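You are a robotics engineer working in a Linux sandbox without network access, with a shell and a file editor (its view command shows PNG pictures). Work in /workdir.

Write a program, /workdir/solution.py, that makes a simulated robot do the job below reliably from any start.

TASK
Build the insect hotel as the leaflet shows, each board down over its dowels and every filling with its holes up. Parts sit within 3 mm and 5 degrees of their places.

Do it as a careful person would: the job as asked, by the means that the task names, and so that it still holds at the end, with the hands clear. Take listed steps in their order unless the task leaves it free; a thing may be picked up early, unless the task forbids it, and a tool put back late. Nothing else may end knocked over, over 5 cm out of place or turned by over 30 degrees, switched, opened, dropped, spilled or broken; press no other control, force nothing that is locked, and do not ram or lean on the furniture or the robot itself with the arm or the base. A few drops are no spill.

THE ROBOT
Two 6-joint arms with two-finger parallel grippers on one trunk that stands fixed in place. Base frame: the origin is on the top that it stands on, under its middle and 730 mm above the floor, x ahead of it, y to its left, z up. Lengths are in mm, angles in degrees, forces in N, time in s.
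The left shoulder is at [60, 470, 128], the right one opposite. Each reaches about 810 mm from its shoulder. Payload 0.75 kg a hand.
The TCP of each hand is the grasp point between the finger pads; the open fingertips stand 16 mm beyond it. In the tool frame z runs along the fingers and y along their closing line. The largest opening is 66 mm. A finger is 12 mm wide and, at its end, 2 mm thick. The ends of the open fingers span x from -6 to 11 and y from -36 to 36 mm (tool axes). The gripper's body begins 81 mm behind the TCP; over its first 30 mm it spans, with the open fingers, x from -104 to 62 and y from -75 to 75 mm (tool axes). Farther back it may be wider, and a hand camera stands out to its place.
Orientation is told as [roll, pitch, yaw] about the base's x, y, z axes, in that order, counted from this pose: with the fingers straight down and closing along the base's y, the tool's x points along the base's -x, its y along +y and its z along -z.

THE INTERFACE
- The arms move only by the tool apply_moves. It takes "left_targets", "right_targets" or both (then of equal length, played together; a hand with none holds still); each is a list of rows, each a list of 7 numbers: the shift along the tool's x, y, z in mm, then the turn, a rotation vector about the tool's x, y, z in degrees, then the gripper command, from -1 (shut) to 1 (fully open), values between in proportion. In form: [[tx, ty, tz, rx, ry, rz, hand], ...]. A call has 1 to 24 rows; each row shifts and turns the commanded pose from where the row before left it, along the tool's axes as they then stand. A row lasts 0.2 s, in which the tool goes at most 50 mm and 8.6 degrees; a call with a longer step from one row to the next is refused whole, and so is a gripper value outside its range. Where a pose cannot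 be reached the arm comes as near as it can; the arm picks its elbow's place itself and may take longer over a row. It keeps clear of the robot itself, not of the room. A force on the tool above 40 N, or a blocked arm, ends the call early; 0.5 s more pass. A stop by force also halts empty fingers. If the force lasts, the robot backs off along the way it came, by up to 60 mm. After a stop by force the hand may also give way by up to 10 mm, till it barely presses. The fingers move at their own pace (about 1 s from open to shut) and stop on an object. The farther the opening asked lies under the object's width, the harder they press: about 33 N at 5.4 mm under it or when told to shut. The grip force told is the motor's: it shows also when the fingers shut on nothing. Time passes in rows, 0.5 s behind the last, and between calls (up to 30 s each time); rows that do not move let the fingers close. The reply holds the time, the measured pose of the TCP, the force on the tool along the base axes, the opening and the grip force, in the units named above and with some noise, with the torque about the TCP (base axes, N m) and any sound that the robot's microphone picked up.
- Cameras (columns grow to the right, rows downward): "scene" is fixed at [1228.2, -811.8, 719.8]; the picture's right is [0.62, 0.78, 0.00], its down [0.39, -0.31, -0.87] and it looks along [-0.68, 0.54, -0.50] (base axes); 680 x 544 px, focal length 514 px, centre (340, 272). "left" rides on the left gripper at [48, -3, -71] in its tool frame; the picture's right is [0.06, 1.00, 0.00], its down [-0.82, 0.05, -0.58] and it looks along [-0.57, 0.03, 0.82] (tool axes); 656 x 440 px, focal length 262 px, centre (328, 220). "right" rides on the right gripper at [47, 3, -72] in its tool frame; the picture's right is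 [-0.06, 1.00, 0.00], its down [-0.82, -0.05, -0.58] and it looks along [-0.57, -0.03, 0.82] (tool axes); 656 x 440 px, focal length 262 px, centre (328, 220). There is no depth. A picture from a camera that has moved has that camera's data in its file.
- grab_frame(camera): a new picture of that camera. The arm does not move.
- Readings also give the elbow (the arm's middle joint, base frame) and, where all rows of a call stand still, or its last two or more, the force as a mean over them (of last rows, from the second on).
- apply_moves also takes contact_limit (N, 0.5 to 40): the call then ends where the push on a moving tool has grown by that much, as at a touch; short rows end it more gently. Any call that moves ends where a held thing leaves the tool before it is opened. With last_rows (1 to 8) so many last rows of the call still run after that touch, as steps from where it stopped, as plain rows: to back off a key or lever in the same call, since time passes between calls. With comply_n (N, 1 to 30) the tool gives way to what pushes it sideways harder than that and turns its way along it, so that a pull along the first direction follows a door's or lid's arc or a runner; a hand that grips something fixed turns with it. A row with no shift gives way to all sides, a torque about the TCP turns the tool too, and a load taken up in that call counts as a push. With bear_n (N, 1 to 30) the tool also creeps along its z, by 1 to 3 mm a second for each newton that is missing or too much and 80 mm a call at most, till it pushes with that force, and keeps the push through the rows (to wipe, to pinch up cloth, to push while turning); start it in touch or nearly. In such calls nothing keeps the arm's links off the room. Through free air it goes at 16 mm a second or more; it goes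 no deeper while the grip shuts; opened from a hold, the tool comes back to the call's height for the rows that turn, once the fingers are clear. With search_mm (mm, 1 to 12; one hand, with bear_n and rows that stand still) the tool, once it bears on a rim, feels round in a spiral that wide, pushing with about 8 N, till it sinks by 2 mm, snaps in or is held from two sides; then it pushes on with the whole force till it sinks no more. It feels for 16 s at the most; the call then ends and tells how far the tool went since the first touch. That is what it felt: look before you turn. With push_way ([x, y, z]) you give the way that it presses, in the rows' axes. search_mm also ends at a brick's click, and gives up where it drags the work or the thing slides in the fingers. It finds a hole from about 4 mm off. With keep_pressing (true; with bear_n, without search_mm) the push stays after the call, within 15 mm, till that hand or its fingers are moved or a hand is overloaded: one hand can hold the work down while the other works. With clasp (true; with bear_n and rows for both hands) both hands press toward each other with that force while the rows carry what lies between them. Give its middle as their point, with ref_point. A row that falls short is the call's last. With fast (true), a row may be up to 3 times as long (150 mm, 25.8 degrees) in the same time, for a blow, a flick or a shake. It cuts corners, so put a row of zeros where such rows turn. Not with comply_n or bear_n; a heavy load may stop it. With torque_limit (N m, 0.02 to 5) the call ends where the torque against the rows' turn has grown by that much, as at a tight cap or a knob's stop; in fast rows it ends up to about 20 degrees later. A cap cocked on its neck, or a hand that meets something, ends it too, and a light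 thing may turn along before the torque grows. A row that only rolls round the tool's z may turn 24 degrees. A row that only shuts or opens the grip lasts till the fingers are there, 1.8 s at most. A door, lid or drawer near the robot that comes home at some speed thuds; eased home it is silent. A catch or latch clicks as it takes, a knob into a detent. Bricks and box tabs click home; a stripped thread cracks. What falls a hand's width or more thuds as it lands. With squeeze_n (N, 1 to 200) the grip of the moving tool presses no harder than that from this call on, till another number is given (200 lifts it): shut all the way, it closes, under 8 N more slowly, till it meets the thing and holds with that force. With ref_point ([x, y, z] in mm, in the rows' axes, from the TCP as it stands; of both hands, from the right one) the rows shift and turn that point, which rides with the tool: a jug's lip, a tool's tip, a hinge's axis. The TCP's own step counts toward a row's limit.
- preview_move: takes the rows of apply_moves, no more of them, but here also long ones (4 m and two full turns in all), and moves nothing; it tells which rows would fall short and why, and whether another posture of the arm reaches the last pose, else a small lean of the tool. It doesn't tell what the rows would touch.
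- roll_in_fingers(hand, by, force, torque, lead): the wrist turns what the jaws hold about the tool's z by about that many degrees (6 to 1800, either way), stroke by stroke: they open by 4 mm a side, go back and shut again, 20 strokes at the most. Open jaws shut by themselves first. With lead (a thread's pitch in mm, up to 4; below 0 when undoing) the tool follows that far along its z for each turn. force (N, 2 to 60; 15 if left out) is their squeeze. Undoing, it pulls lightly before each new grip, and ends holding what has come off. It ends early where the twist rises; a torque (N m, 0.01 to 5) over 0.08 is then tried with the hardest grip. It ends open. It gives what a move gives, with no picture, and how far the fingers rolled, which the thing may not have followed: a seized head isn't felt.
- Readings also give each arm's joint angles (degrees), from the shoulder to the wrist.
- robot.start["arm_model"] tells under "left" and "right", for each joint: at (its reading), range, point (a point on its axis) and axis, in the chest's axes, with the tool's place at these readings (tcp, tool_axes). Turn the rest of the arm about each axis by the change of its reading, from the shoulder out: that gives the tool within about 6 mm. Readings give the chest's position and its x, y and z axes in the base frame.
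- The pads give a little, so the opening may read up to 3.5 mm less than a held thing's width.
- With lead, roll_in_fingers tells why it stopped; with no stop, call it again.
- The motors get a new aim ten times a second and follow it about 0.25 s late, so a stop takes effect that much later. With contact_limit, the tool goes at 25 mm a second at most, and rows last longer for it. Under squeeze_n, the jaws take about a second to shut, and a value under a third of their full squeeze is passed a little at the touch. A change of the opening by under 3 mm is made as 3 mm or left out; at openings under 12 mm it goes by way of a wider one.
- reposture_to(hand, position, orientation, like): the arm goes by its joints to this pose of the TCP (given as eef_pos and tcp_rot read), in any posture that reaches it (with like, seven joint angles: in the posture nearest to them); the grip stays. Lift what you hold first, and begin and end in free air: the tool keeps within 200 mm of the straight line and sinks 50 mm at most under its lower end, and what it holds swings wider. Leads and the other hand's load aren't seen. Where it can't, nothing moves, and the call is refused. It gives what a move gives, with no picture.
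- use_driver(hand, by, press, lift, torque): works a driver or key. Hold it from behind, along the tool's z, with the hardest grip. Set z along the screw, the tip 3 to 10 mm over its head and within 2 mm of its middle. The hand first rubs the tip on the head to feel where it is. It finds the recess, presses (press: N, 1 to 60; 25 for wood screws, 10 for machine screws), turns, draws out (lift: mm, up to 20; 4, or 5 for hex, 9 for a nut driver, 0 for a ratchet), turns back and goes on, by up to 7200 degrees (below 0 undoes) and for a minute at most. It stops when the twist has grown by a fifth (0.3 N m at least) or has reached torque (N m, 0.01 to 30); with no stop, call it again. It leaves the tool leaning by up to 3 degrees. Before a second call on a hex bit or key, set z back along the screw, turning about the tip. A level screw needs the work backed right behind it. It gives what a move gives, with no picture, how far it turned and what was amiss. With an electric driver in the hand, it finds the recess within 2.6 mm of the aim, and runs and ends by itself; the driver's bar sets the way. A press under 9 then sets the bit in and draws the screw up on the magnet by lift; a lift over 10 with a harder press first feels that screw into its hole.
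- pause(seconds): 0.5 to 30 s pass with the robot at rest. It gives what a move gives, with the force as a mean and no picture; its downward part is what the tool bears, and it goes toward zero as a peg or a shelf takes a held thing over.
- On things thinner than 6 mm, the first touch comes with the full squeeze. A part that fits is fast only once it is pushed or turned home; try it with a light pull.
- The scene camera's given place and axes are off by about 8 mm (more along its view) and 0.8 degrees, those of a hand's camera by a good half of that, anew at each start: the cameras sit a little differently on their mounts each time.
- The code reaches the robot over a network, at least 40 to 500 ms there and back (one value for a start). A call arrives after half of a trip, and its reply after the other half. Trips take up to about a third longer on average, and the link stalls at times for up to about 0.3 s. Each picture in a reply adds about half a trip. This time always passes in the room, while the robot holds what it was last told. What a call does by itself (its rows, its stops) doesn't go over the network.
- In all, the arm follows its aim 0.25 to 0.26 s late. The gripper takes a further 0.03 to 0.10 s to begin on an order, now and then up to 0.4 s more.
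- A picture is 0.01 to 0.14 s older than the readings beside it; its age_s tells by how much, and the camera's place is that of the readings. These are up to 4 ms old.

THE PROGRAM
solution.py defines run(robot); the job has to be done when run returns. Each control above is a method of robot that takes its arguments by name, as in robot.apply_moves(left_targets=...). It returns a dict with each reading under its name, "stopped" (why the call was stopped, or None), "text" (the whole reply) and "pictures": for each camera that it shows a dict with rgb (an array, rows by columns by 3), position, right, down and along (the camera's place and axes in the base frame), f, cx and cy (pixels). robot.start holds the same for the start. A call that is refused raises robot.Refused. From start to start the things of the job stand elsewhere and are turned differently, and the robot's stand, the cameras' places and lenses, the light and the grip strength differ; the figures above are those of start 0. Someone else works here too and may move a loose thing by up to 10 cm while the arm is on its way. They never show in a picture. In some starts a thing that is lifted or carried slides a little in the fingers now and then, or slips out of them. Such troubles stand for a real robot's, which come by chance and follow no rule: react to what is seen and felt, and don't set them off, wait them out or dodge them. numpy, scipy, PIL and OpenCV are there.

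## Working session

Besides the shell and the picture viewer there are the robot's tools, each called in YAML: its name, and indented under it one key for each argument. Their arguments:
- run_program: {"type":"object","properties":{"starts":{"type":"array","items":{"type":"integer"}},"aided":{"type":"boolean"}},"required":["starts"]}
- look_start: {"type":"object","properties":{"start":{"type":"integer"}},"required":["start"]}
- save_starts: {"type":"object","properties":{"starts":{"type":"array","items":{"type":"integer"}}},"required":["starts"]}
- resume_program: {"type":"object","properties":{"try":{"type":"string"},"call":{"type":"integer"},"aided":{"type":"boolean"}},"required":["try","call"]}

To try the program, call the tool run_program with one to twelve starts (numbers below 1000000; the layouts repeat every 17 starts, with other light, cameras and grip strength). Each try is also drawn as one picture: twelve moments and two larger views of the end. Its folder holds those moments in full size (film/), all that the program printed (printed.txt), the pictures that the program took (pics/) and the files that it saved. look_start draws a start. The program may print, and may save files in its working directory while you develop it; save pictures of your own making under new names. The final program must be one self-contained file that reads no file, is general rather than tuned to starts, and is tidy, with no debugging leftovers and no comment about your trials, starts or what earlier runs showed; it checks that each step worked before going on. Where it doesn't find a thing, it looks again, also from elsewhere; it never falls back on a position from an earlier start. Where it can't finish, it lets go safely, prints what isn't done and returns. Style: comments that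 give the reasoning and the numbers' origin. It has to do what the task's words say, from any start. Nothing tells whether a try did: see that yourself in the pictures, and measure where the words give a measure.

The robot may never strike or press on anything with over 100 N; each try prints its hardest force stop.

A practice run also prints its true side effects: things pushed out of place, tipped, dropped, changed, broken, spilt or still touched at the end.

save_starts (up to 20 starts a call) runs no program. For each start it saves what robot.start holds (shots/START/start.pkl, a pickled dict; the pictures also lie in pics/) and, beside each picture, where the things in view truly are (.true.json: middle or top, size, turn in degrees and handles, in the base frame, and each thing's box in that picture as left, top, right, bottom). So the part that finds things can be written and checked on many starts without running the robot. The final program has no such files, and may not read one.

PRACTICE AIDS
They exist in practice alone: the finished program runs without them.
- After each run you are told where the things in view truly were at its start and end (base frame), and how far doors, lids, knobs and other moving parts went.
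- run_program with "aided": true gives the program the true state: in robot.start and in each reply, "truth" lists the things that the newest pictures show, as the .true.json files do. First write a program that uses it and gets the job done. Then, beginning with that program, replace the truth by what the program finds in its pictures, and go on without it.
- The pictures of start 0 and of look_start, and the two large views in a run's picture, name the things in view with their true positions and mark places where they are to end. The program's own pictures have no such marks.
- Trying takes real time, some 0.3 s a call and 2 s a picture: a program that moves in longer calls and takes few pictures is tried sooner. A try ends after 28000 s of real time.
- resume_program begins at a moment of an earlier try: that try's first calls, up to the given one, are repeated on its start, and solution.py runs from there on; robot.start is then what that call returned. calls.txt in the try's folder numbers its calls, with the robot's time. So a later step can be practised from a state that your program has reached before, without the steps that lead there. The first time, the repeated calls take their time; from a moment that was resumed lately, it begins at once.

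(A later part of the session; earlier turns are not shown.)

View /workdir/w/v.png

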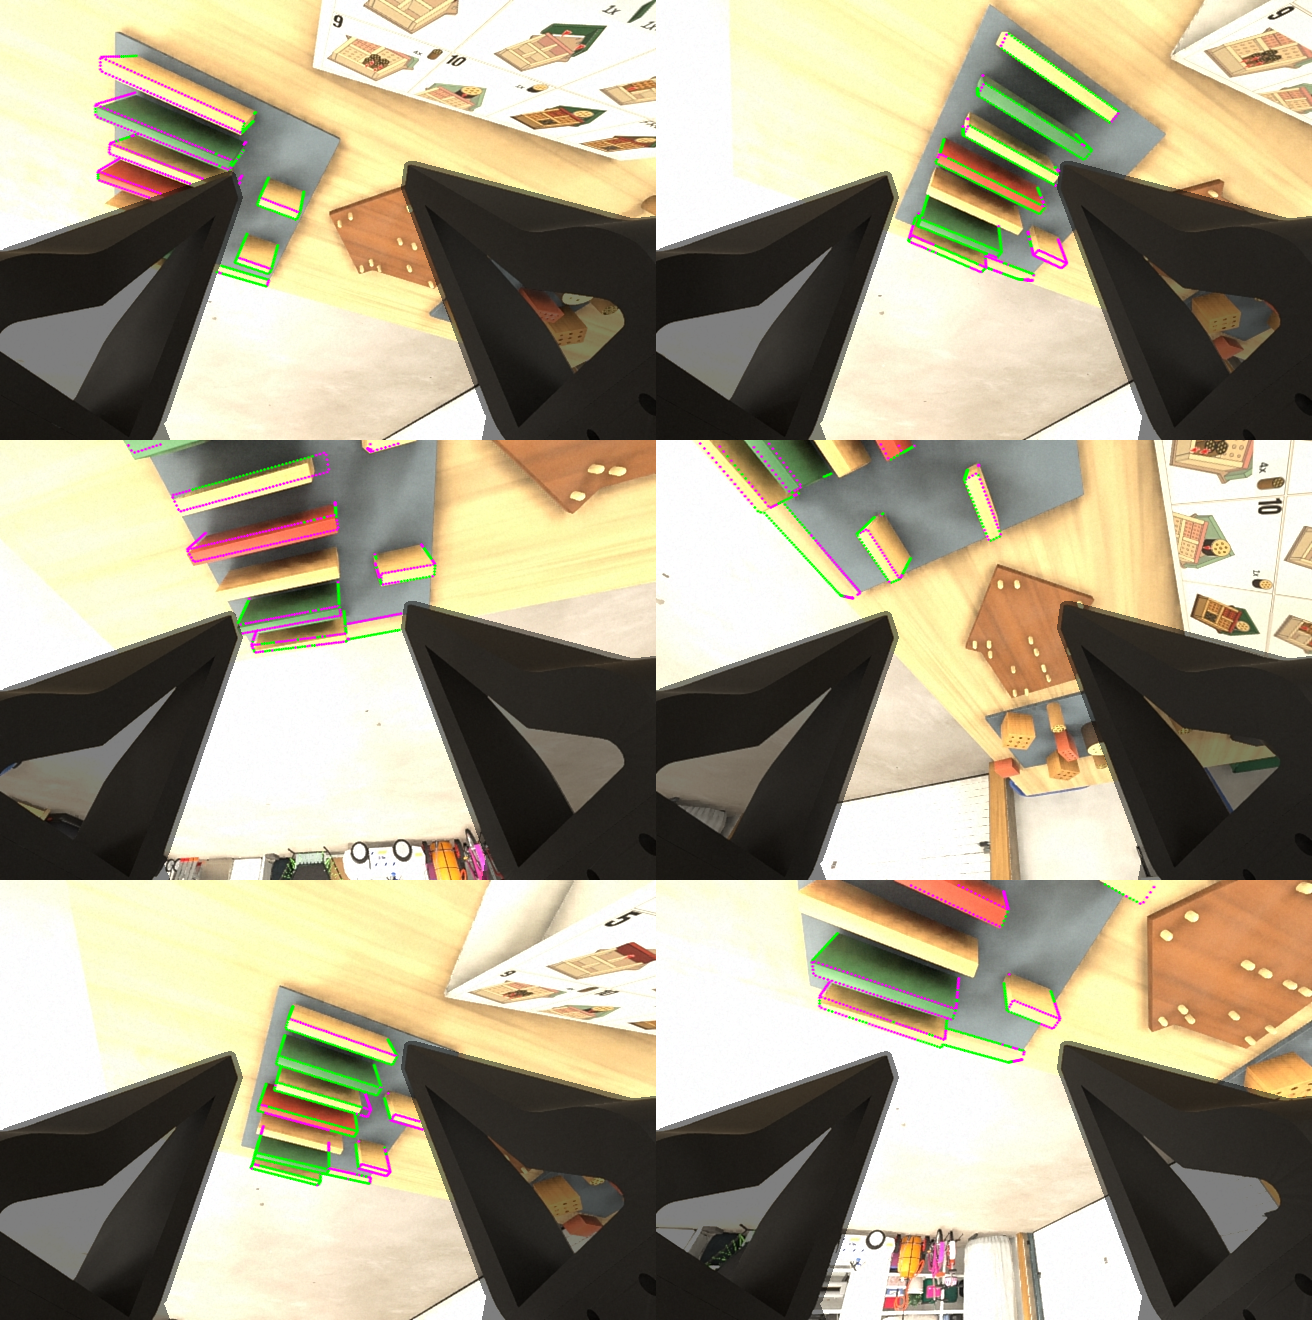

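```bash
cd /workdir; wc -l src/*.py; cat w/mk.sh; cat w/e5.py; cat w/dev.py; ls runs | tail -20
```

```text
    99 src/10_geom.py
    59 src/20_arm.py
   273 src/30_vision.py
   167 src/35_parts.py
   383 src/40_find.py
   119 src/45_sift.py
   273 src/50_move.py
   243 src/55_plan.py
   903 src/60_job.py
  2519 total
#!/bin/bash
# mk.sh experiment.py [checkpoint] [upto]
cd /workdir; cat src/*.py w/dev.py $1 > solution.py; echo "RESUME='/workdir/$2';UPTO=${3:-99};MAXT=${4:-2}" >> solution.py; python3 -m py_compile solution.py && echo ok
_recover=Job.recover
def recover(s): save(s);_recover(s)
Job.recover=recover
_search=Job.search
def search(s,*a,**k):
    n=Spy.n;_search(s,*a,**k);log('SEARCHED',n,a[0],dict(s.missing(SIZES)));save(s)
    if 'truth' in Spy.last: log('TRUTH',[(t['name'][6:],t['centre'],t.get('tilt')) for t in Spy.last['truth'] if t.get('tilt',0)>5])
    log('BELIEF',[(t.kind,place(t.T,SIZES[t.kind][2]/2*Z).round().tolist(),round(np.degrees(np.arccos(t.T[2,2])))) for t in s.loose if t.T[2,2]<.99])
Job.search=search
_set=Job.set_down
def set_down(s,arm,T): log('SETDOWN',T[:3,3],T[:3,2],'way',(T@inv(arm.held.T))[:3,2]);_set(s,arm,T);save(s)
Job.set_down=set_down
_stir=Job.stir
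def stir(s,p): print('STIR',p.kind);_stir(s,p)
Job.stir=stir
def run(robot):
    job,new=start(robot);t0=time.process_time()
    try:
        if not new:
            job.leaflet.shape=LEAFLET
            if job.arm.held or job.arm.gap==0: job.recover()
        job.build()
    except SETBACKS as e: _print("FAILED",e)
    except Halt: _print('HALT',len(job.built));return
    try: _print('END',len(job.built),job.finish(),'calls',Spy.n,'cpu',round(time.process_time()-t0))
    except Halt: _print('HALT in finish')

# ===== dev harness =====
import pickle,sys,types,os,time
np.set_printoptions(suppress=True,precision=1,linewidth=190)
_m=types.ModuleType(__name__);_m.__dict__.update(globals());sys.modules[__name__]=_m
LOG=None
def log(*a):
    global LOG
    if LOG is None: LOG=open('log.txt','w',buffering=1)
    _print(f'[{Spy.n} {Spy.t:.0f}s]',*a,file=LOG)
_print=print
NT=[0]
def print(*a):
    log('>>',*a);_print(*a,f'[{Spy.n}]')
    if str(a[0]).startswith('Setback'):
        NT[0]+=1;e=sys.exc_info()[1]
        if not isinstance(e,Trouble):
            import traceback;_print(traceback.format_exc()[-700:])
    if NT[0]>=MAXT: NT[0]=-999;raise Halt()
class Halt(Exception): pass
VERBOSE=False
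class Spy:
    n=0;t=0;last=None;said=set()
    def __init__(s,r): s.r=r;s.start=r.start;s.Refused=r.Refused
    def __getattr__(s,name):
        def f(**k):
            Spy.last=r=getattr(s.r,name)(**k);Spy.n+=1;Spy.t=r.get('clock',Spy.t)
            extra=[l for l in r['text'].split('\n') if not l.startswith(('left_','right_','clock','chest','taken')) and 'joints allow' not in l and l not in Spy.said];Spy.said.update(l for l in extra if 'hardest' in l)
            if r.get('stopped') or extra: log('TEXT',r.get('stopped'),extra)
            return r
        return f
    def __reduce__(s): return (int,())
_m.Spy=Spy
def overlay(v,things,others=()):
    im=np.clip(v.rgb,0,255).astype('u1').copy()
    for t in things:
        P,uv,ac,ch=v.marks(t,[o for o in [*things,*others] if o is not t],True)
        if len(P):
            d,ok=v.seek(uv,ac,ch,2,0.4);ok=ok>.8
            for u,g in zip(uv,ok&(abs(d)<1)): cv2.circle(im,tuple((u*16).round().astype(int)),12,(0,255,0) if g else (255,0,255),-1,cv2.LINE_AA,4)
    return im
_refit=refit;_k=[0]
def refit(thing,views,others,spread,*a,**k):
    f=_refit(thing,views,others,spread,*a,**k);_k[0]+=1;name=f'{Spy.n:04d}_{_k[0]%10}'
    log('fit',name,thing.kind,offset(thing.T,f.T),f.count,round(f.share,2))
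    os.makedirs('ov',exist_ok=True);cv2.imwrite(f'ov/{name}.jpg',overlay(views[-1],[Thing(thing.shape,f.T,thing.kind)],[o for o in others if o is not thing])[...,::-1])
    return f
_follow=Arm.follow
def follow(s,path,*a,**k):
    r=_follow(s,path,*a,**k);log(s.side[0],sys._getframe(1).f_code.co_name,len(path),s.T[:3,3].round(),'err',twist_to(s.pose_at(path[-1]),s.T),'dq',(100*(s.q-path[-1])).round().astype(int),'F',s.force,'op',s.opening,r or '');return r
Arm.follow=follow
SHOTS=[]
_view=Arm.view
def _snap(s,_o=Arm.snap):
    r=_o(s);SHOTS.append((Spy.n,s.side,r[1].copy(),r[2],s.pose_at(r[1]),s.mount.copy(),s.balance.copy()));pickle.dump(SHOTS,open('shots.pk','wb'));return r
Arm.snap=_snap
_sink=Arm.sink
def sink(s,depth,*a):
    T=s.T;r=_sink(s,depth,*a);log(s.side[0],'sink',round(depth,1),r,twist_to(T,s.T),'F',s.force);return r
Arm.sink=sink
_grip=Arm.grip
def grip(s,gap,**k): _grip(s,gap,**k);log(s.side[0],'grip',round(gap,1),s.opening)
Arm.grip=grip
_persist=Job.persist
def persist(s,step):
    log('STEP',step.__name__,len(s.built));_persist(s,step);save(s)
    if step.__name__=='explore': _print('found',len(s.loose),dict(s.missing(SIZES)),len(s.mats))
    if len(s.built)>=globals().get('UPTO',99): raise Halt()
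Job.persist=persist
_take=Job.take
def take(s,arm,part,g,k):
    G=GRIPS[part.kind];log('TAKE',part.kind,part.T[:3,3],part.T[:3,2],'grip',g,place(G.T[g],TIP),'way',(part.T@G.T[g])[:3,2],'skew',SKEWS[k],'fam',G.family[g]);_take(s,arm,part,g,k)
Job.take=take
_aim=Job.aim
def aim(s,arm,*a,**k):
    r=_aim(s,arm,*a,**k);kind,goal=GOALS[s.todo[0]];P=inv(s.hotel.T)@arm.T@arm.held.T
    log('AIM foot',P[:3,3]-goal[:3,3],'up',np.degrees(P[:2,2]),'yaw',round(wrap(bearing(P[:,0])-bearing(goal[:,0]),90),1),'max',round(r,1));return r
Job.aim=aim
_measure=Job.measure
def measure(s,part,views):
    r=_measure(s,part,views);log('RESULT',sys._getframe(1).f_code.co_name,part.kind,offset(part.T,r[0].T),round(r[1],1),round(r[0].share,2));return r
Job.measure=measure
_hw=hole_worth
def hole_worth(*a):
    r=_hw(*a)
    if sys._getframe(1).f_code.co_name=='aim': log('holes',a[0].kind,r)
    return r
def save(job):
    pickle.dump(job,open(f'ck{Spy.n:04d}.pk','wb'));log('CHECKPOINT',Spy.n)
def start(robot):
    spy=Spy(robot);_m.__dict__.update(globals());sys.modules[__name__]=_m
    if robot.start.get('clock',9)<0.1 and len(robot.start.get('pictures',{}))==3: return Job(spy),True
    job=pickle.load(open(RESUME,'rb'));job.robot=job.left.robot=job.right.robot=spy;Spy.n=int(RESUME[-7:-3])
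    if not hasattr(job,'todo'): job.todo=list(range(len(job.built),18))
    return job,False
if not hasattr(Thing,'faint'): Thing.faint=False
030_start20
030_start23
030_start24
030_start25
030_start27
031_start20
032_start20
033_start23
034_start34
034_start35
034_start37
034_start38
034_start40
034_start41
034_start42
034_start43
034_start44
034_start46
034_start48
034_start49
```

```bash
cd /workdir; cat src/10_geom.py src/20_arm.py
```

```text
import functools
import itertools
import math
from collections import Counter, namedtuple

import cv2
import numpy as np
from scipy.optimize import least_squares
from scipy.sparse import csr_matrix
from scipy.sparse.csgraph import dijkstra
from scipy.spatial import ConvexHull, KDTree
from scipy.spatial.transform import Rotation

# ---------------------------------------------------------------------------------------------
# Poses are 4 x 4 matrices; lengths are in mm and angles in degrees.
# ---------------------------------------------------------------------------------------------

X, Y, Z = np.eye(3)
inv = np.linalg.inv
norm = np.linalg.norm


class Trouble(Exception):
    """A step did not work."""


# The latter two arise where a fit or a plan has nothing to go by.
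SETBACKS = (Trouble, ValueError, IndexError)


def rot(axes, angles):
    """Turns about these axes, each taken as the turns before have left it."""
    R = np.eye(3)
    for axis, angle in zip(axes.upper(), np.atleast_1d(angles)):
        c, s = math.cos(math.radians(angle)), math.sin(math.radians(angle))
        R = R @ {'X': ((1, 0, 0), (0, c, -s), (0, s, c)), 'Y': ((c, 0, s), (0, 1, 0), (-s, 0, c)),
                 'Z': ((c, -s, 0), (s, c, 0), (0, 0, 1))}[axis]
    return R


def turn(vector):
    return Rotation.from_rotvec(np.asarray(vector, float), degrees=True).as_matrix()


def turn_of(R):
    return Rotation.from_matrix(R[:3, :3]).as_rotvec(degrees=True)


def pose(p=(0, 0, 0), R=np.eye(3)):
    T = np.eye(4)
    T[:3, :3], T[:3, 3] = R, p
    return T


def flat(x, y, yaw, z=0.0):
    return pose((x, y, z), rot('z', yaw))


def place(T, points):
    return np.asarray(points, float) @ T[:3, :3].T + T[:3, 3]


def shifted(T, step):
    return pose(step) @ T


def twisted(T, twist, about=None):
    """T shifted by twist[:3] and turned by twist[3:] about a point, all in base axes."""
    about = T[:3, 3] if about is None else about
    R = turn(twist[3:])
    return pose(about + twist[:3] + R @ (T[:3, 3] - about), R @ T[:3, :3])


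def twist_to(A, B):
    return np.r_[B[:3, 3] - A[:3, 3], turn_of(B[:3, :3] @ A[:3, :3].T)]


def bearing(v):
    return np.degrees(np.arctan2(v[1], v[0]))


def wrap(angle, period=360.0):
    return (angle + period / 2) % period - period / 2


def unit(v):
    v = np.asarray(v, float)
    return v / np.maximum(norm(v, axis=-1, keepdims=True), 1e-9)


def nudged(T, twist):
    """T moved by a twist in its own axes."""
    return T @ pose(twist[:3], turn(twist[3:]))


def offset(A, B):
    """The twist in A's axes that takes A to B."""
    move = inv(A) @ B
    return np.r_[move[:3, 3], turn_of(move)]


# ---------------------------------------------------------------------------------------------
# The arms' geometry
# ---------------------------------------------------------------------------------------------

SHOULDER = {'left': np.array([60.0, 470, 128]), 'right': np.array([60.0, -470, 128])}
# Link lengths, as in robot.start["arm_model"]; the upper arm is cranked by 60 mm.
UPPER, FORE, HAND = np.hypot(300, 60), 300.0, 199.8
CRANK = np.degrees(np.arctan2(60, 300))
# Joint ranges, less a margin; elbow and wrist also keep away from being stretched straight.
LOWEST = np.array([-150, -85, 27, -150, 14, -165])
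HIGHEST = np.array([150, 66, 160, 150, 120, 165])
DOWN = np.diag([-1.0, 1, -1])
MOUNT = {'left': pose((47.4, -2.7, -71.1), rot('ZXZ', (-93.45, 35.06, 180))),
         'right': pose((47.7, 2.8, -72.2), rot('ZXZ', (-86.55, 35.06, 180)))}
WIDE = 66.0
TIP = np.array([3.4, 0, 16.7])      # the middle between the fingertips, in the tool's frame


def limb(side, q):
    """Elbow, wrist and tool pose at these joint angles."""
    R = rot('ZY', (q[0], q[1] + CRANK))
    elbow = SHOULDER[side] + UPPER * R[:, 2]
    R = rot('ZY', (q[0], q[1] + q[2]))
    wrist = elbow + FORE * R[:, 2]
    R = R @ rot('ZYZ', q[3:])
    return elbow, wrist, pose(wrist + HAND * R[:, 2], R)


def outreach(q):
    """How far the wrist is from the waist's axis; near that axis the waist would have to spin round."""
    return UPPER * np.sin(np.radians(q[..., 1] + CRANK)) + FORE * np.sin(np.radians(q[..., 1] + q[..., 2]))


def joints(side, T):
    """Joint angles for one or many tool poses, elbow up; a pose out of reach gives the stretched arm."""
    x, y, z = np.moveaxis(T[..., :3, 3] - HAND * T[..., :3, 2] - SHOULDER[side], -1, 0)
    d = np.clip(np.sqrt(x * x + y * y + z * z), 50, UPPER + FORE - 0.1)
    waist, drop = np.arctan2(y, x), np.arctan2(np.hypot(x, y), z)
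    upper = drop - np.arccos((UPPER**2 + d * d - FORE**2) / (2 * UPPER * d))
    fore = drop + np.arccos((FORE**2 + d * d - UPPER**2) / (2 * FORE * d))
    # The rows of the tool's rotation, taken into the forearm's frame.
    a, b, c = np.moveaxis(T[..., :3, :3], (-2, -1), (0, 1))
    a, b = np.cos(waist) * a + np.sin(waist) * b, np.cos(waist) * b - np.sin(waist) * a
    a, c = np.cos(fore) * a - np.sin(fore) * c, np.sin(fore) * a + np.cos(fore) * c
    q = [waist, upper, fore - upper, np.arctan2(b[2], a[2]), np.arctan2(np.hypot(a[2], b[2]), c[2]), np.arctan2(c[1], -c[0])]
    return np.degrees(np.stack(q, -1)) + CRANK * np.array([0, -1, 1, 0, 0, 0])


def tool(tip, heading, tilt=0.0, roll=0.0):
    """The tool pose with its fingertips at tip, closing across the heading and leaning to it by tilt."""
    R = rot('ZXY', (heading, roll, 180 - tilt))
    return pose(tip - R @ TIP, R)


def camera_pose(picture):
    axes = np.array([picture['right'], picture['down'], picture['along']], float).T
    return pose(picture['position'], Rotation.from_matrix(axes).as_matrix())
```

```bash
cd /workdir; cat src/30_vision.py src/35_parts.py
```

```text
# ---------------------------------------------------------------------------------------------
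# Seeing: models of the things are fitted to the edges in the hand cameras' pictures
# ---------------------------------------------------------------------------------------------

def tint(rgb):
    """Two colour ratios and a lightly weighted brightness, as logarithms: shade moves only the last."""
    log = np.log(np.asarray(rgb, np.float32) + 6)
    return np.stack([log[..., 0] - log[..., 1], log[..., 1] - log[..., 2], 0.3 * log[..., 1]], -1)


# Typical colours of upward faces; each camera's cast is taken off by way of the bench top.
PAINT = {name: tint(rgb) for name, rgb in {
    'bench': (190, 163, 118), 'mat': (95, 108, 118), 'card': (205, 200, 190), 'back': (128, 82, 60),
    'pine': (220, 190, 135), 'red': (185, 70, 55), 'green': (70, 115, 70), 'block': (200, 150, 93),
    'brick': (195, 104, 72), 'sleeve': (175, 131, 80), 'cane': (135, 115, 68), 'bark': (65, 50, 38),
    'grain': (222, 192, 133), 'finger': (45, 44, 44)}.items()}


def unlike(tints, paint):
    """Distance from a paint in the colour ratios, in units of their usual scatter."""
    ratios = (PAINT[paint] if isinstance(paint, str) else paint)[..., :2]
    return norm(tints[..., :2] - ratios, axis=-1) / (0.04 + 0.1 * norm(ratios, axis=-1))


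def strokes(a, b, step, least=1):
    """Evenly spaced points of a segment, each with the segment's direction."""
    a, b = np.array(a, float), np.array(b, float)
    n = max(least, round(norm(b - a) / step))
    return [(a + (b - a) * (i + 0.5) / n, unit(b - a)) for i in range(n)]


class Solid:
    """A convex body: its bounding planes, their colours and points along its edges."""

    def __init__(self, points, paint, top=None, step=4.0, least=1):
        hull = ConvexHull(points)
        self.points = hull.points[hull.vertices]
        self.centre = self.points.mean(0)
        self.radius = norm(self.points - self.centre, axis=1).max()
        self.planes = hull.equations[np.unique(hull.equations.round(4), axis=0, return_index=True)[1]]
        self.tints = np.where(abs(self.planes[:, 2:3]) > 0.99, PAINT[top or paint], PAINT[paint])
        edges = []
        for f, corners in enumerate(hull.simplices):
            for k, g in enumerate(hull.neighbors[f]):
                n1, n2 = hull.equations[[f, g], :3]
                if g > f and n1 @ n2 < 0.9999:
                    edges += [(*s, n1, n2) for s in strokes(*hull.points[np.delete(corners, k)], step, least)]
        self.edges = np.array(edges)


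def prism(outline, z0, z1, paint, **options):
    return Solid([(x, y, z) for x, y in outline for z in (z0, z1)], paint, **options)


def rectangle(length, width):
    return np.array([(1, 1), (-1, 1), (-1, -1), (1, -1)]) * [length / 2, width / 2]


def circle(radius, n, centre=(0, 0)):
    a = np.arange(n) * 2 * np.pi / n
    return radius * np.c_[np.cos(a), np.sin(a)] + centre


class Shape:
    """Solids, the middles of holes in a top or bottom, and drawn edges: (point, direction, normal, change of tint)."""

    def __init__(self, solids, drawn=(), holes=()):
        self.solids, self.holes = solids, np.reshape(holes, (-1, 3))
        self.foot = np.array([p for s in solids[:1] for p in s.points if p[2] < 1])
        self.extent = max([norm(s.points, axis=1).max() for s in solids], default=0)
        self.drawn = np.array(drawn).reshape(-1, 4, 3)
        self.edges = np.concatenate([s.edges for s in solids] + [np.zeros((0, 4, 3))])


class Thing:
    def __init__(self, shape, T, kind=None):
        self.shape, self.T, self.kind = shape, T, kind
        self.faint = False      # set if it is known to be there though it may not show from above


def depth_in(things, points, reach=30):
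    """How deep each point lies in the things; negative outside them, and told only within reach."""
    deepest = np.full(len(points), -float(reach))
    for thing in things:
        local = place(inv(thing.T), points)
        for solid in thing.shape.solids:
            near = norm(local - solid.centre, axis=1) < solid.radius + reach
            if near.any():
                depth = -(local[near] @ solid.planes[:, :3].T + solid.planes[:, 3]).max(1)
                deepest[near] = np.maximum(deepest[near], depth)
    return deepest


def sample(image, uv):
    if not len(uv):
        return np.zeros(uv.shape[:-1] + image.shape[2:])
    grid = uv.astype(np.float32).reshape(len(uv), -1, 2)
    found = cv2.remap(image, grid, None, cv2.INTER_LINEAR, borderMode=cv2.BORDER_REPLICATE)
    return found.reshape(uv.shape[:-1] + image.shape[2:])


class View:
    """A picture with the true place of its camera and the part of it that the fingers hide."""

    def __init__(self, picture, T, balance=0.0):
        self.rgb = np.asarray(picture['rgb'], np.float32)
        self.f, self.c = picture['f'], np.array([picture['cx'], picture['cy']]) - 0.5
        self.T, self.balance = T, balance
        self.hidden = np.zeros(self.rgb.shape[:2], np.uint8)
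        # Beyond the bench's edge, things stand against the pale floor and not against wood.
        tints = tint(cv2.blur(self.rgb, (3, 3))) - balance
        pale = (unlike(tints, 'card') < 2.6) & (tints[..., 2] > PAINT['bench'][2] - 0.15)
        self.pale = cv2.dilate(cv2.erode(np.float32(pale), np.ones((3, 3))), np.ones((11, 11)))

    def hide(self, points):
        uv = np.clip(self.project(points)[0], -5000, 5000)
        outline = cv2.convexHull(uv.round().astype(np.int32))
        cv2.fillConvexPoly(self.hidden, outline, 1)
        cv2.polylines(self.hidden, [outline], True, 1, 7)

    def project(self, points):
        q = place(inv(self.T), points)
        return self.c + self.f * q[..., :2] / np.maximum(q[..., 2:], 1.0), q[..., 2]

    def shows(self, uv, depth):
        h, w = self.hidden.shape
        inside = (depth > 12) & (uv > 3).all(-1) & (uv < [w - 4, h - 4]).all(-1)
        at = np.where(inside[..., None], uv, 0).round().astype(int)
        return inside & (self.hidden[at[..., 1], at[..., 0]] == 0)

    def cast(self, things, uv):
        """Depth and tint that the model predicts at these pixels. The bench is a backdrop that hides nothing."""
        rays = np.c_[(uv - self.c) / self.f, np.ones(len(uv))] @ self.T[:3, :3].T
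        depth = np.full(len(uv), 2000.0)
        colour = np.where(sample(self.pale, uv)[:, None] > 0.5, PAINT['card'], PAINT['bench'])
        for thing in things:
            eye, local = place(inv(thing.T), self.T[:3, 3]), rays @ thing.T[:3, :3]
            ways = unit(local)
            for solid in thing.shape.solids:
                to = solid.centre - eye
                near = np.flatnonzero(to @ to - (ways @ to)**2 < solid.radius**2)
                slope = local[near] @ solid.planes[:, :3].T
                t = -(solid.planes[:, :3] @ eye + solid.planes[:, 3]) / np.where(abs(slope) < 1e-9, 1e-9, slope)
                enter = np.where(slope < 0, t, -1e9)
                face, enter = enter.argmax(1), enter.max(1)
                hit = (enter < np.where(slope < 0, 1e9, t).min(1)) & (enter > 0) & (enter < depth[near])
                depth[near[hit]] = enter[hit]
                # The light comes from above: a wall is about a third darker than a top.
                shade = 0.12 * (solid.planes[face[hit], :3] @ thing.T[2, :3] - 1)
                colour[near[hit]] = solid.tints[face[hit]] + np.outer(shade, Z)
        return depth, colour

    def marks(self, thing, others, faint=False):
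        """The thing's edge points that should show, if asked the faint ones too: model point, pixel, normal, change of tint."""
        edges, drawn = thing.shape.edges, thing.shape.drawn
        eye = place(inv(thing.T), self.T[:3, 3])
        least, most = np.sort((unit(eye - edges[:, :1]) * edges[:, 2:]).sum(2)).T
        # The edges of a face that is seen edge-on fall together, and only the nearest of them counts.
        sharp = (edges[:, 2] * edges[:, 3]).sum(1) < 0.6
        edges = edges[np.where(sharp, most > 0.08, (least <= 0) & (most > 0))]
        drawn = drawn[(unit(eye - drawn[:, 0]) * drawn[:, 2]).sum(1) > 0.3]
        both = np.concatenate([edges, drawn])
        uv, depth = self.project(place(thing.T, both[:, 0]))
        keep = np.flatnonzero(self.shows(uv, depth))
        both, uv, depth = both[keep], uv[keep], depth[keep]
        along = unit(self.project(place(thing.T, both[:, 0] + 0.1 * both[:, 1]))[0] - uv)
        across = along[:, ::-1] * [1, -1]
        far, colour = self.cast([thing, *others], np.concatenate([uv, uv + 1.5 * across, uv - 1.5 * across]))
        colour = colour.reshape(3, -1, 3)
        change = np.where((keep < len(edges))[:, None], colour[1] - colour[2], both[:, 3])
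        far = far.reshape(3, -1)
        if faint:
            # Of two like faces, one behind the other, the farther is mostly in shade.
            like = (norm(change, axis=1) < 0.05) & (abs(far[2] - far[1]) > 10)
            change[like] = np.outer(np.sign(far[2] - far[1])[like], 0.05 * Z)
        good = (far[0] > depth - 0.7) & (norm(change, axis=1) > 0.04)
        return both[good, 0], uv[good], across[good], change[good]

    def holes(self, thing, others):
        """For each hole that should show, whether it is darker than the face around it."""
        holes = thing.shape.holes
        facing = unit(place(inv(thing.T), self.T[:3, 3]) - holes)[:, 2] * np.where(holes[:, 2] > 1, 1, -1)
        ring = np.pad(np.r_[circle(1.5, 4), circle(5.3, 8)], ((0, 0), (0, 1)))
        uv, depth = self.project(place(thing.T, holes[:, None] + ring))
        # A hole has to be some pixels across to be told.
        keep = self.shows(uv, depth).all(1) & (5 * facing * self.f / np.maximum(depth[:, 0], 1) > 1.8)
        if not keep.any():
            return np.zeros(0, bool)
        light = np.sort(sample(self.rgb, uv[keep]).sum(2)[:, :4])[:, 0], sample(self.rgb, uv[keep]).sum(2)[:, 4:]
        free = self.cast(others, uv[keep, 0])[0] > depth[keep, 0] - 1
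        return (light[0] < 0.75 * np.median(light[1], 1))[free]

    def edges(self, uv, across, change, reach, doubt):
        """The places on a line across each mark, and how well each is an edge with the expected change of tint.

        Between like colours shade may upset the expectation; there any sharp step counts too, by the share doubt.
        """
        t = np.arange(-reach - 4, reach + 4.01, 0.5)
        line = uv[:, None] + t[None, :, None] * across[:, None]
        along = (across[:, ::-1] * [1, -1])[:, None]
        profile = np.mean([sample(self.rgb, line + k * along) for k in ((-2, -1, 0, 1, 2) if doubt else (-1, 0, 1))], 0)
        tints, light = tint(profile), np.log(profile.sum(2) + 30)
        step = tints[:, 12:-4] - tints[:, 4:-12]
        slope = norm(profile[:, 8:-6] - profile[:, 6:-8], axis=2)
        before, slope, after = slope[:, :-2], slope[:, 1:-1], slope[:, 2:]
        agree = np.clip((unit(step) * unit(change)[:, None]).sum(2), 0, 1)**2
        size = norm(step, axis=2) / norm(change, axis=1)[:, None] + 1e-6
        size = np.clip(np.minimum(size, 3 / size), 0, 1)
        # A step over 4 px, less the even slope that its surroundings have; wood grain stays under 4 %.
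        sharp = abs(2 * (light[:, 12:-4] - light[:, 4:-12]) - (light[:, 16:] - light[:, :-16]))
        alike = np.clip(1.5 - norm(change[:, :2], axis=1, keepdims=True) / 0.2, 0, 1)
        match = np.maximum(agree * size, doubt * alike * np.clip(sharp / 0.04 - 0.5, 0, 1.5))
        places = t[8:-8] + 0.25 * (after - before) / np.maximum(2 * slope - before - after, 1e-3)
        peak = (slope >= before) & (slope >= after)
        return np.where(peak, places, t[8:-8]), peak * np.sqrt(slope) * match

    def seek(self, uv, across, change, radius, doubt=0.0):
        """For each mark, how far across it the best edge lies, and its score; 0.8 is good enough."""
        places, score = self.edges(uv, across, change, radius, doubt)
        score = score * np.exp(-0.5 * (places / radius)**2)
        best = np.arange(len(uv)), score.argmax(1)
        return places[best], score[best]


def credit(score):
    """What an edge is worth as evidence: about 1 for a clear one."""
    return 1.5 * score / (score + 2)


class Fit:
    """Fits a thing's pose to its edges in some views.

    spread says how far the pose may be off, along and about its own axes. The result is the pose T,
    its information matrix, the number of marks that should show, those found, their share and their worth.
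    """

    def __init__(self, thing, views, others, spread, radii=(8, 4, 2.5, 2), prior=None, doubt=0.0):
        others = [o for o in others if o is not thing]
        prior = thing.T if prior is None else prior
        trial, pull = Thing(thing.shape, thing.T), np.diag(1 / np.square(spread))
        self.T, self.info, self.count, self.share, self.worth = thing.T, np.zeros((6, 6)), 0, 0.0, 0.0
        self.found = np.zeros((0, 3))
        for radius in radii:
            found, scores, self.count = [], [], 0
            for view in views:
                points, uv, across, change = view.marks(trial, others, doubt > 0)
                if len(points):
                    t, score = view.seek(uv, across, change, radius, doubt)
                    ok = score > 0.8
                    scores.append(score[ok])
                    found.append((view, points[ok], (uv + t[:, None] * across)[ok], across[ok]))
                    self.count += len(points)
            if not found:
                return
            for scale in np.array([0.5, 0.25, 0.25]) * radius:
                miss, slopes = (np.concatenate(part) for part in zip(*(self.misses(trial.T, *f) for f in found)))
                # Neighbouring marks share their errors, so each counts as good to 0.6 px only.
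                weights = credit(np.concatenate(scores)) / (1 + (miss / scale)**2) / max(0.6, scale)**2
                self.info = slopes.T @ (weights[:, None] * slopes)
                push = slopes.T @ (weights * miss) + pull @ offset(trial.T, prior)
                trial.T = nudged(trial.T, np.linalg.solve(self.info + pull, push))
        self.found = np.concatenate([points for _, points, *_ in found])[abs(miss) < 1.0]
        self.T, self.share = trial.T, len(self.found) / self.count
        self.worth = 0.6**2 * weights.sum() - 0.3 * self.count

    @staticmethod
    def misses(T, view, points, uv, across):
        seen, depth = view.project(place(T, points))
        pulled = np.c_[across * view.f, -(across * (seen - view.c)).sum(1)] / depth[:, None]
        pulled = pulled @ view.T[:3, :3].T @ T[:3, :3]
        return ((uv - seen) * across).sum(1), np.c_[pulled, np.radians(np.cross(points, pulled))]


# ---------------------------------------------------------------------------------------------
# The kit. Sizes were measured on the parts; each shape has its origin in the middle of its foot.
# The hotel's frame lies under the middle cross board, on the bench, with y towards the gable.
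# ---------------------------------------------------------------------------------------------

THICK = 12.0            # of all boards; the dowels stand as high again
MAT = 9.0               # the height of the two mats on which the parts stand
RACK, TRAY = rectangle(256, 286), rectangle(256, 256)
BOARDS = {'side': (131.4, 55, 'pine'), 'cross': (118, 55, 'pine'), 'divider': (52, 55, 'pine'),
          'ceiling': (144, 55, 'red'), 'long roof': (130.2, 64, 'green'), 'short roof': (117.5, 64, 'green')}
# The leaflet's steps 2 to 6, in their order: the places of the boards.
WALLS = [*[('side', flat(x, -6, 90, THICK)) for x in (-66, 66)],
         *[('cross', flat(0, y, 0, THICK)) for y in (-66, 0)],
         *[('divider', flat(0, y, 90, THICK)) for y in (-33, 33)],
         ('ceiling', flat(0, 66, 0, THICK)),
         ('long roof', flat(-41.7, 111.9, 45, THICK)), ('short roof', flat(46.25, 107.35, -45, THICK))]
# Steps 7 to 10. The four cells are 54 mm square; the log has 2 mm to spare all round in the gable.
FILLINGS = [*[('block', flat(x, x, 0, THICK)) for x in (-33, 33)],
            *[('brick', flat(-33, 33 + y, 0, THICK)) for y in (13.5, -13.5)],
            *[('reeds', flat(33 + x, -33 + y, 0, THICK)) for x in (-13.5, 13.5) for y in (-13.5, 13.5)],
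            ('log', flat(0, 102.5, 0, THICK))]
GOALS = WALLS + FILLINGS
BETWEEN = ('cross', 'divider', 'block', 'brick', 'reeds', 'log')       # these go in between walls
BASE = [[(-79.4, -77.8), (79.4, -77.8), (79.4, 69.5), (-79.4, 69.5)],
        [(-79.9, 52), (79.9, 52), (97.6, 69.5), (0, 167.4), (-97.6, 69.5)]]
BASE_OUTLINE = np.array([BASE[0][0], BASE[0][1], *BASE[1][1:], BASE[1][0]])
MIDDLE = np.array([0, 32, 0])       # of the smallest circle round the back board


def dowels(kind, T):
    """A board's two dowels stand 13 mm from its ends."""
    return place(T, np.outer([-1, 1], X) * (BOARDS[kind][0] / 2 - 13))[:, :2]


def dowel(at):
    rings = ((3.1, THICK), (3.1, 21.7), (1.9, 2 * THICK))
    return Solid([(*p, z) for r, z in rings for p in circle(r, 12, at)], 'pine')


def grid(xs, ys, z):
    return [(x, y, z) for x in xs for y in ys]


SIZES = {kind: np.array([length, THICK, height]) for kind, (length, height, _) in BOARDS.items()}
SIZES.update(block=np.array([53.0, 53, 50]), brick=np.array([53.0, 26, 50]),
             reeds=np.array([26.0, 26, 50]), log=np.array([57.0, 57, 50]))
ROUND = ('reeds', 'log')
SHAPES = {kind: Shape([prism(rectangle(length, THICK), 0, height, paint, step=3)],
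                      holes=np.c_[dowels(kind, np.eye(4)), [0, 0]])
          for kind, (length, height, paint) in BOARDS.items()}
SHAPES.update(
    block=Shape([prism(rectangle(53, 53), 0, 50, 'block', step=3)], holes=grid((-16.5, 0, 16.5), (-16.5, 0, 16.5), 50)),
    brick=Shape([prism(rectangle(53, 26), 0, 50, 'brick', step=3)], holes=grid((-18.2, -6.1, 6.1, 18.2), (-5.5, 5.5), 50)),
    reeds=Shape([prism(circle(13, 20), 0, 50, 'sleeve', top='cane', step=3)]),
    # The log's bark is 2 mm thick, so its bright top is a little smaller than the log.
    log=Shape([Solid([(*p, z) for r, z in ((28.5, 0.7), (28.5, 47.5), (26.3, 50)) for p in circle(r, 32)],
                     'bark', 'grain', 3.5)], holes=[(0, 0, 50)]))


def drilled(kind, radii):
    """A filling with the rims of its holes, which show from near by."""
    shape = SHAPES[kind]
    holes = [50 * Z] if kind in ROUND else shape.holes
    return Shape(shape.solids, [(hole + radius * np.r_[way, 0], np.cross(Z, np.r_[way, 0]), Z, (0.05, 0.1, -0.4))
                                for hole, radius in zip(holes, radii) for way in circle(1, 8)], shape.holes)


def shaded(kind):
    """A board in the fingers: the hand's shade makes its top darker than its sides.

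    Its short edges tell how it has swung, so they get as many marks as the long ones.
    """
    length, height, paint = BOARDS[kind]
    solid = prism(rectangle(length, THICK), 0, height, paint, step=5, least=10)
    solid.tints = solid.tints - np.outer(solid.planes[:, 2] > 0.5, 0.18 * Z)
    return Shape([solid])


DRILLED = dict(block=drilled('block', [3, 4, 3, 4, 4, 4, 3, 4, 3]), brick=drilled('brick', [2.7] * 8),
               reeds=drilled('reeds', [3]), log=drilled('log', [3.7]))
IN_HAND = {kind: shaded(kind) for kind in BOARDS} | DRILLED
# In its cell the outline of a block or brick is not to be told from the rims of the walls, but its holes are.
BUILT_IN = SHAPES | DRILLED | {kind: Shape([], DRILLED[kind].drawn) for kind in ('block', 'brick')}


def moved(solid, T):
    copy = Solid.__new__(Solid)
    copy.points, copy.centre = place(T, solid.points), place(T, solid.centre)
    copy.radius, copy.tints = solid.radius, solid.tints
    normals = solid.planes[:, :3] @ T[:3, :3].T
    copy.planes = np.c_[normals, solid.planes[:, 3] - normals @ T[:3, 3]]
    copy.edges = solid.edges @ T[:3, :3].T + np.outer([1, 0, 0, 0], T[:3, 3])
    return copy


def bare_dowels(built):
    return [at for kind, T in WALLS[len(built):] for at in dowels(kind, T)]


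def hotel_shape(built):
    """The back board with the parts that are built in, and the dowels that are still bare."""
    solids = [prism(outline, 0, THICK, 'back') for outline in BASE]
    solids += [moved(solid, part.T) for part in built for solid in part.shape.solids]
    return Shape(solids + [dowel(at) for at in bare_dowels(built)])


BARE = hotel_shape([])
# The leaflet is a 420 x 300 mm card that leans back by 30 degrees on two gussets, over a flap on the bench.
LEAN = rot('Y', -30) @ Z
CARD = [y * Y + h * LEAN + t * (rot('Y', -30) @ X) for y in (-210, 210) for h in (0, 300) for t in (0, -3)]
FOOTPRINT = rectangle(190, 420) - [95, 0]
GUSSETS = [p + y * Y for p in (-3 * X, -180 * X, 234 * LEAN) for y in (-127, 127)]
LEAFLET = Shape([Solid(CARD, 'card', step=10), Solid(GUSSETS, 'card', step=50), prism(FOOTPRINT, 0, 2, 'card', step=50)])

# A finger, with y counted from its inner face: the three straight edges that its camera sees
# against the room, and two hulls that cover all of it.
FINGER_EDGES = [[(8.33, 2.19, 16.73), (16.85, 17.83, -22.92)], [(-1.43, 0, 16.68), (8.22, 0, 16.56)],
                [(-18.04, 4.25, -33.96), (-1.33, 0, 16.86)]]
FINGER_HULLS = [[(8.3, 0, 16.7), (8.3, 2.2, 16.7), (-1.4, 0, 16.8), (-1.4, 2.2, 16.8), (20, 4.4, -39),
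                 (20, 23.5, -37), (-23.5, 5.5, -50), (-20, 24, -50)],
                [(20, 4.4, -39), (23, 28, -40), (21, 34, -52), (12, 95, -56), (-40, 95, -50), (-40, 5.5, -56)]]


def both_fingers(points, gap):
    return [(np.array(points) + gap / 2 * Y) * (1, side, 1) for side in (1, -1)]


def finger_edges(gap):
    drawn = []
    for edge in FINGER_EDGES:
        for side, ends in zip((1, -1), both_fingers(edge, gap)):
            drawn += [(p, d, unit(MOUNT['left'][:3, 3] - p), side * np.array([0.05, 0.08, 0.3]))
                      for p, d in strokes(*ends, 2.0)]
    return Shape([], drawn)


class Stance:
    """A way in which a part rests: the patch of it that shows from above, and the poses that look so."""

    def __init__(self, kind, R):
        size, solid = SIZES[kind], SHAPES[kind].solids[0]
        length, width, height = abs(R @ size)
        self.kind, self.upright = kind, R[2, 2] > 0.5
        self.outline, self.height, self.period = rectangle(length, width), height, 180
        self.tint = solid.tints[(solid.planes[:, :3] @ R[2]).argmax()]
        if kind in ROUND and self.upright:
            self.outline, self.period = circle(length / 2, 12), 1
        elif kind in ROUND:
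            self.height = height / 2
        rest = pose(height / 2 * Z - R @ (size[2] / 2 * Z), R)
        if self.upright:
            self.rests = [rest, pose(height * Z, rot('X', 180))]
        else:
            self.rests = [rest @ flat(0, 0, yaw) for yaw in range(0, 360, 360 if kind in ROUND else 90 if kind == 'block' else 180)]


def flips(kind):
    """The poses, in a part's own frame, at which it looks nearly the same but for its holes."""
    size, turns = SIZES[kind], [rot('X', 180), *(rot(axis, angle) for axis in 'XY' for angle in (90, -90))]
    middle = pose(size[2] / 2 * Z)
    return [middle @ pose(R=R) @ inv(middle) for R in turns if abs(abs(R @ size) - size).max() < 4]


STANCES = [Stance(kind, R) for kind, size in SIZES.items()
           for R in [np.eye(3), rot('YZ', (90, 90)), rot('Y', 90)][:2 if size[0] == size[1] else 3]]
```

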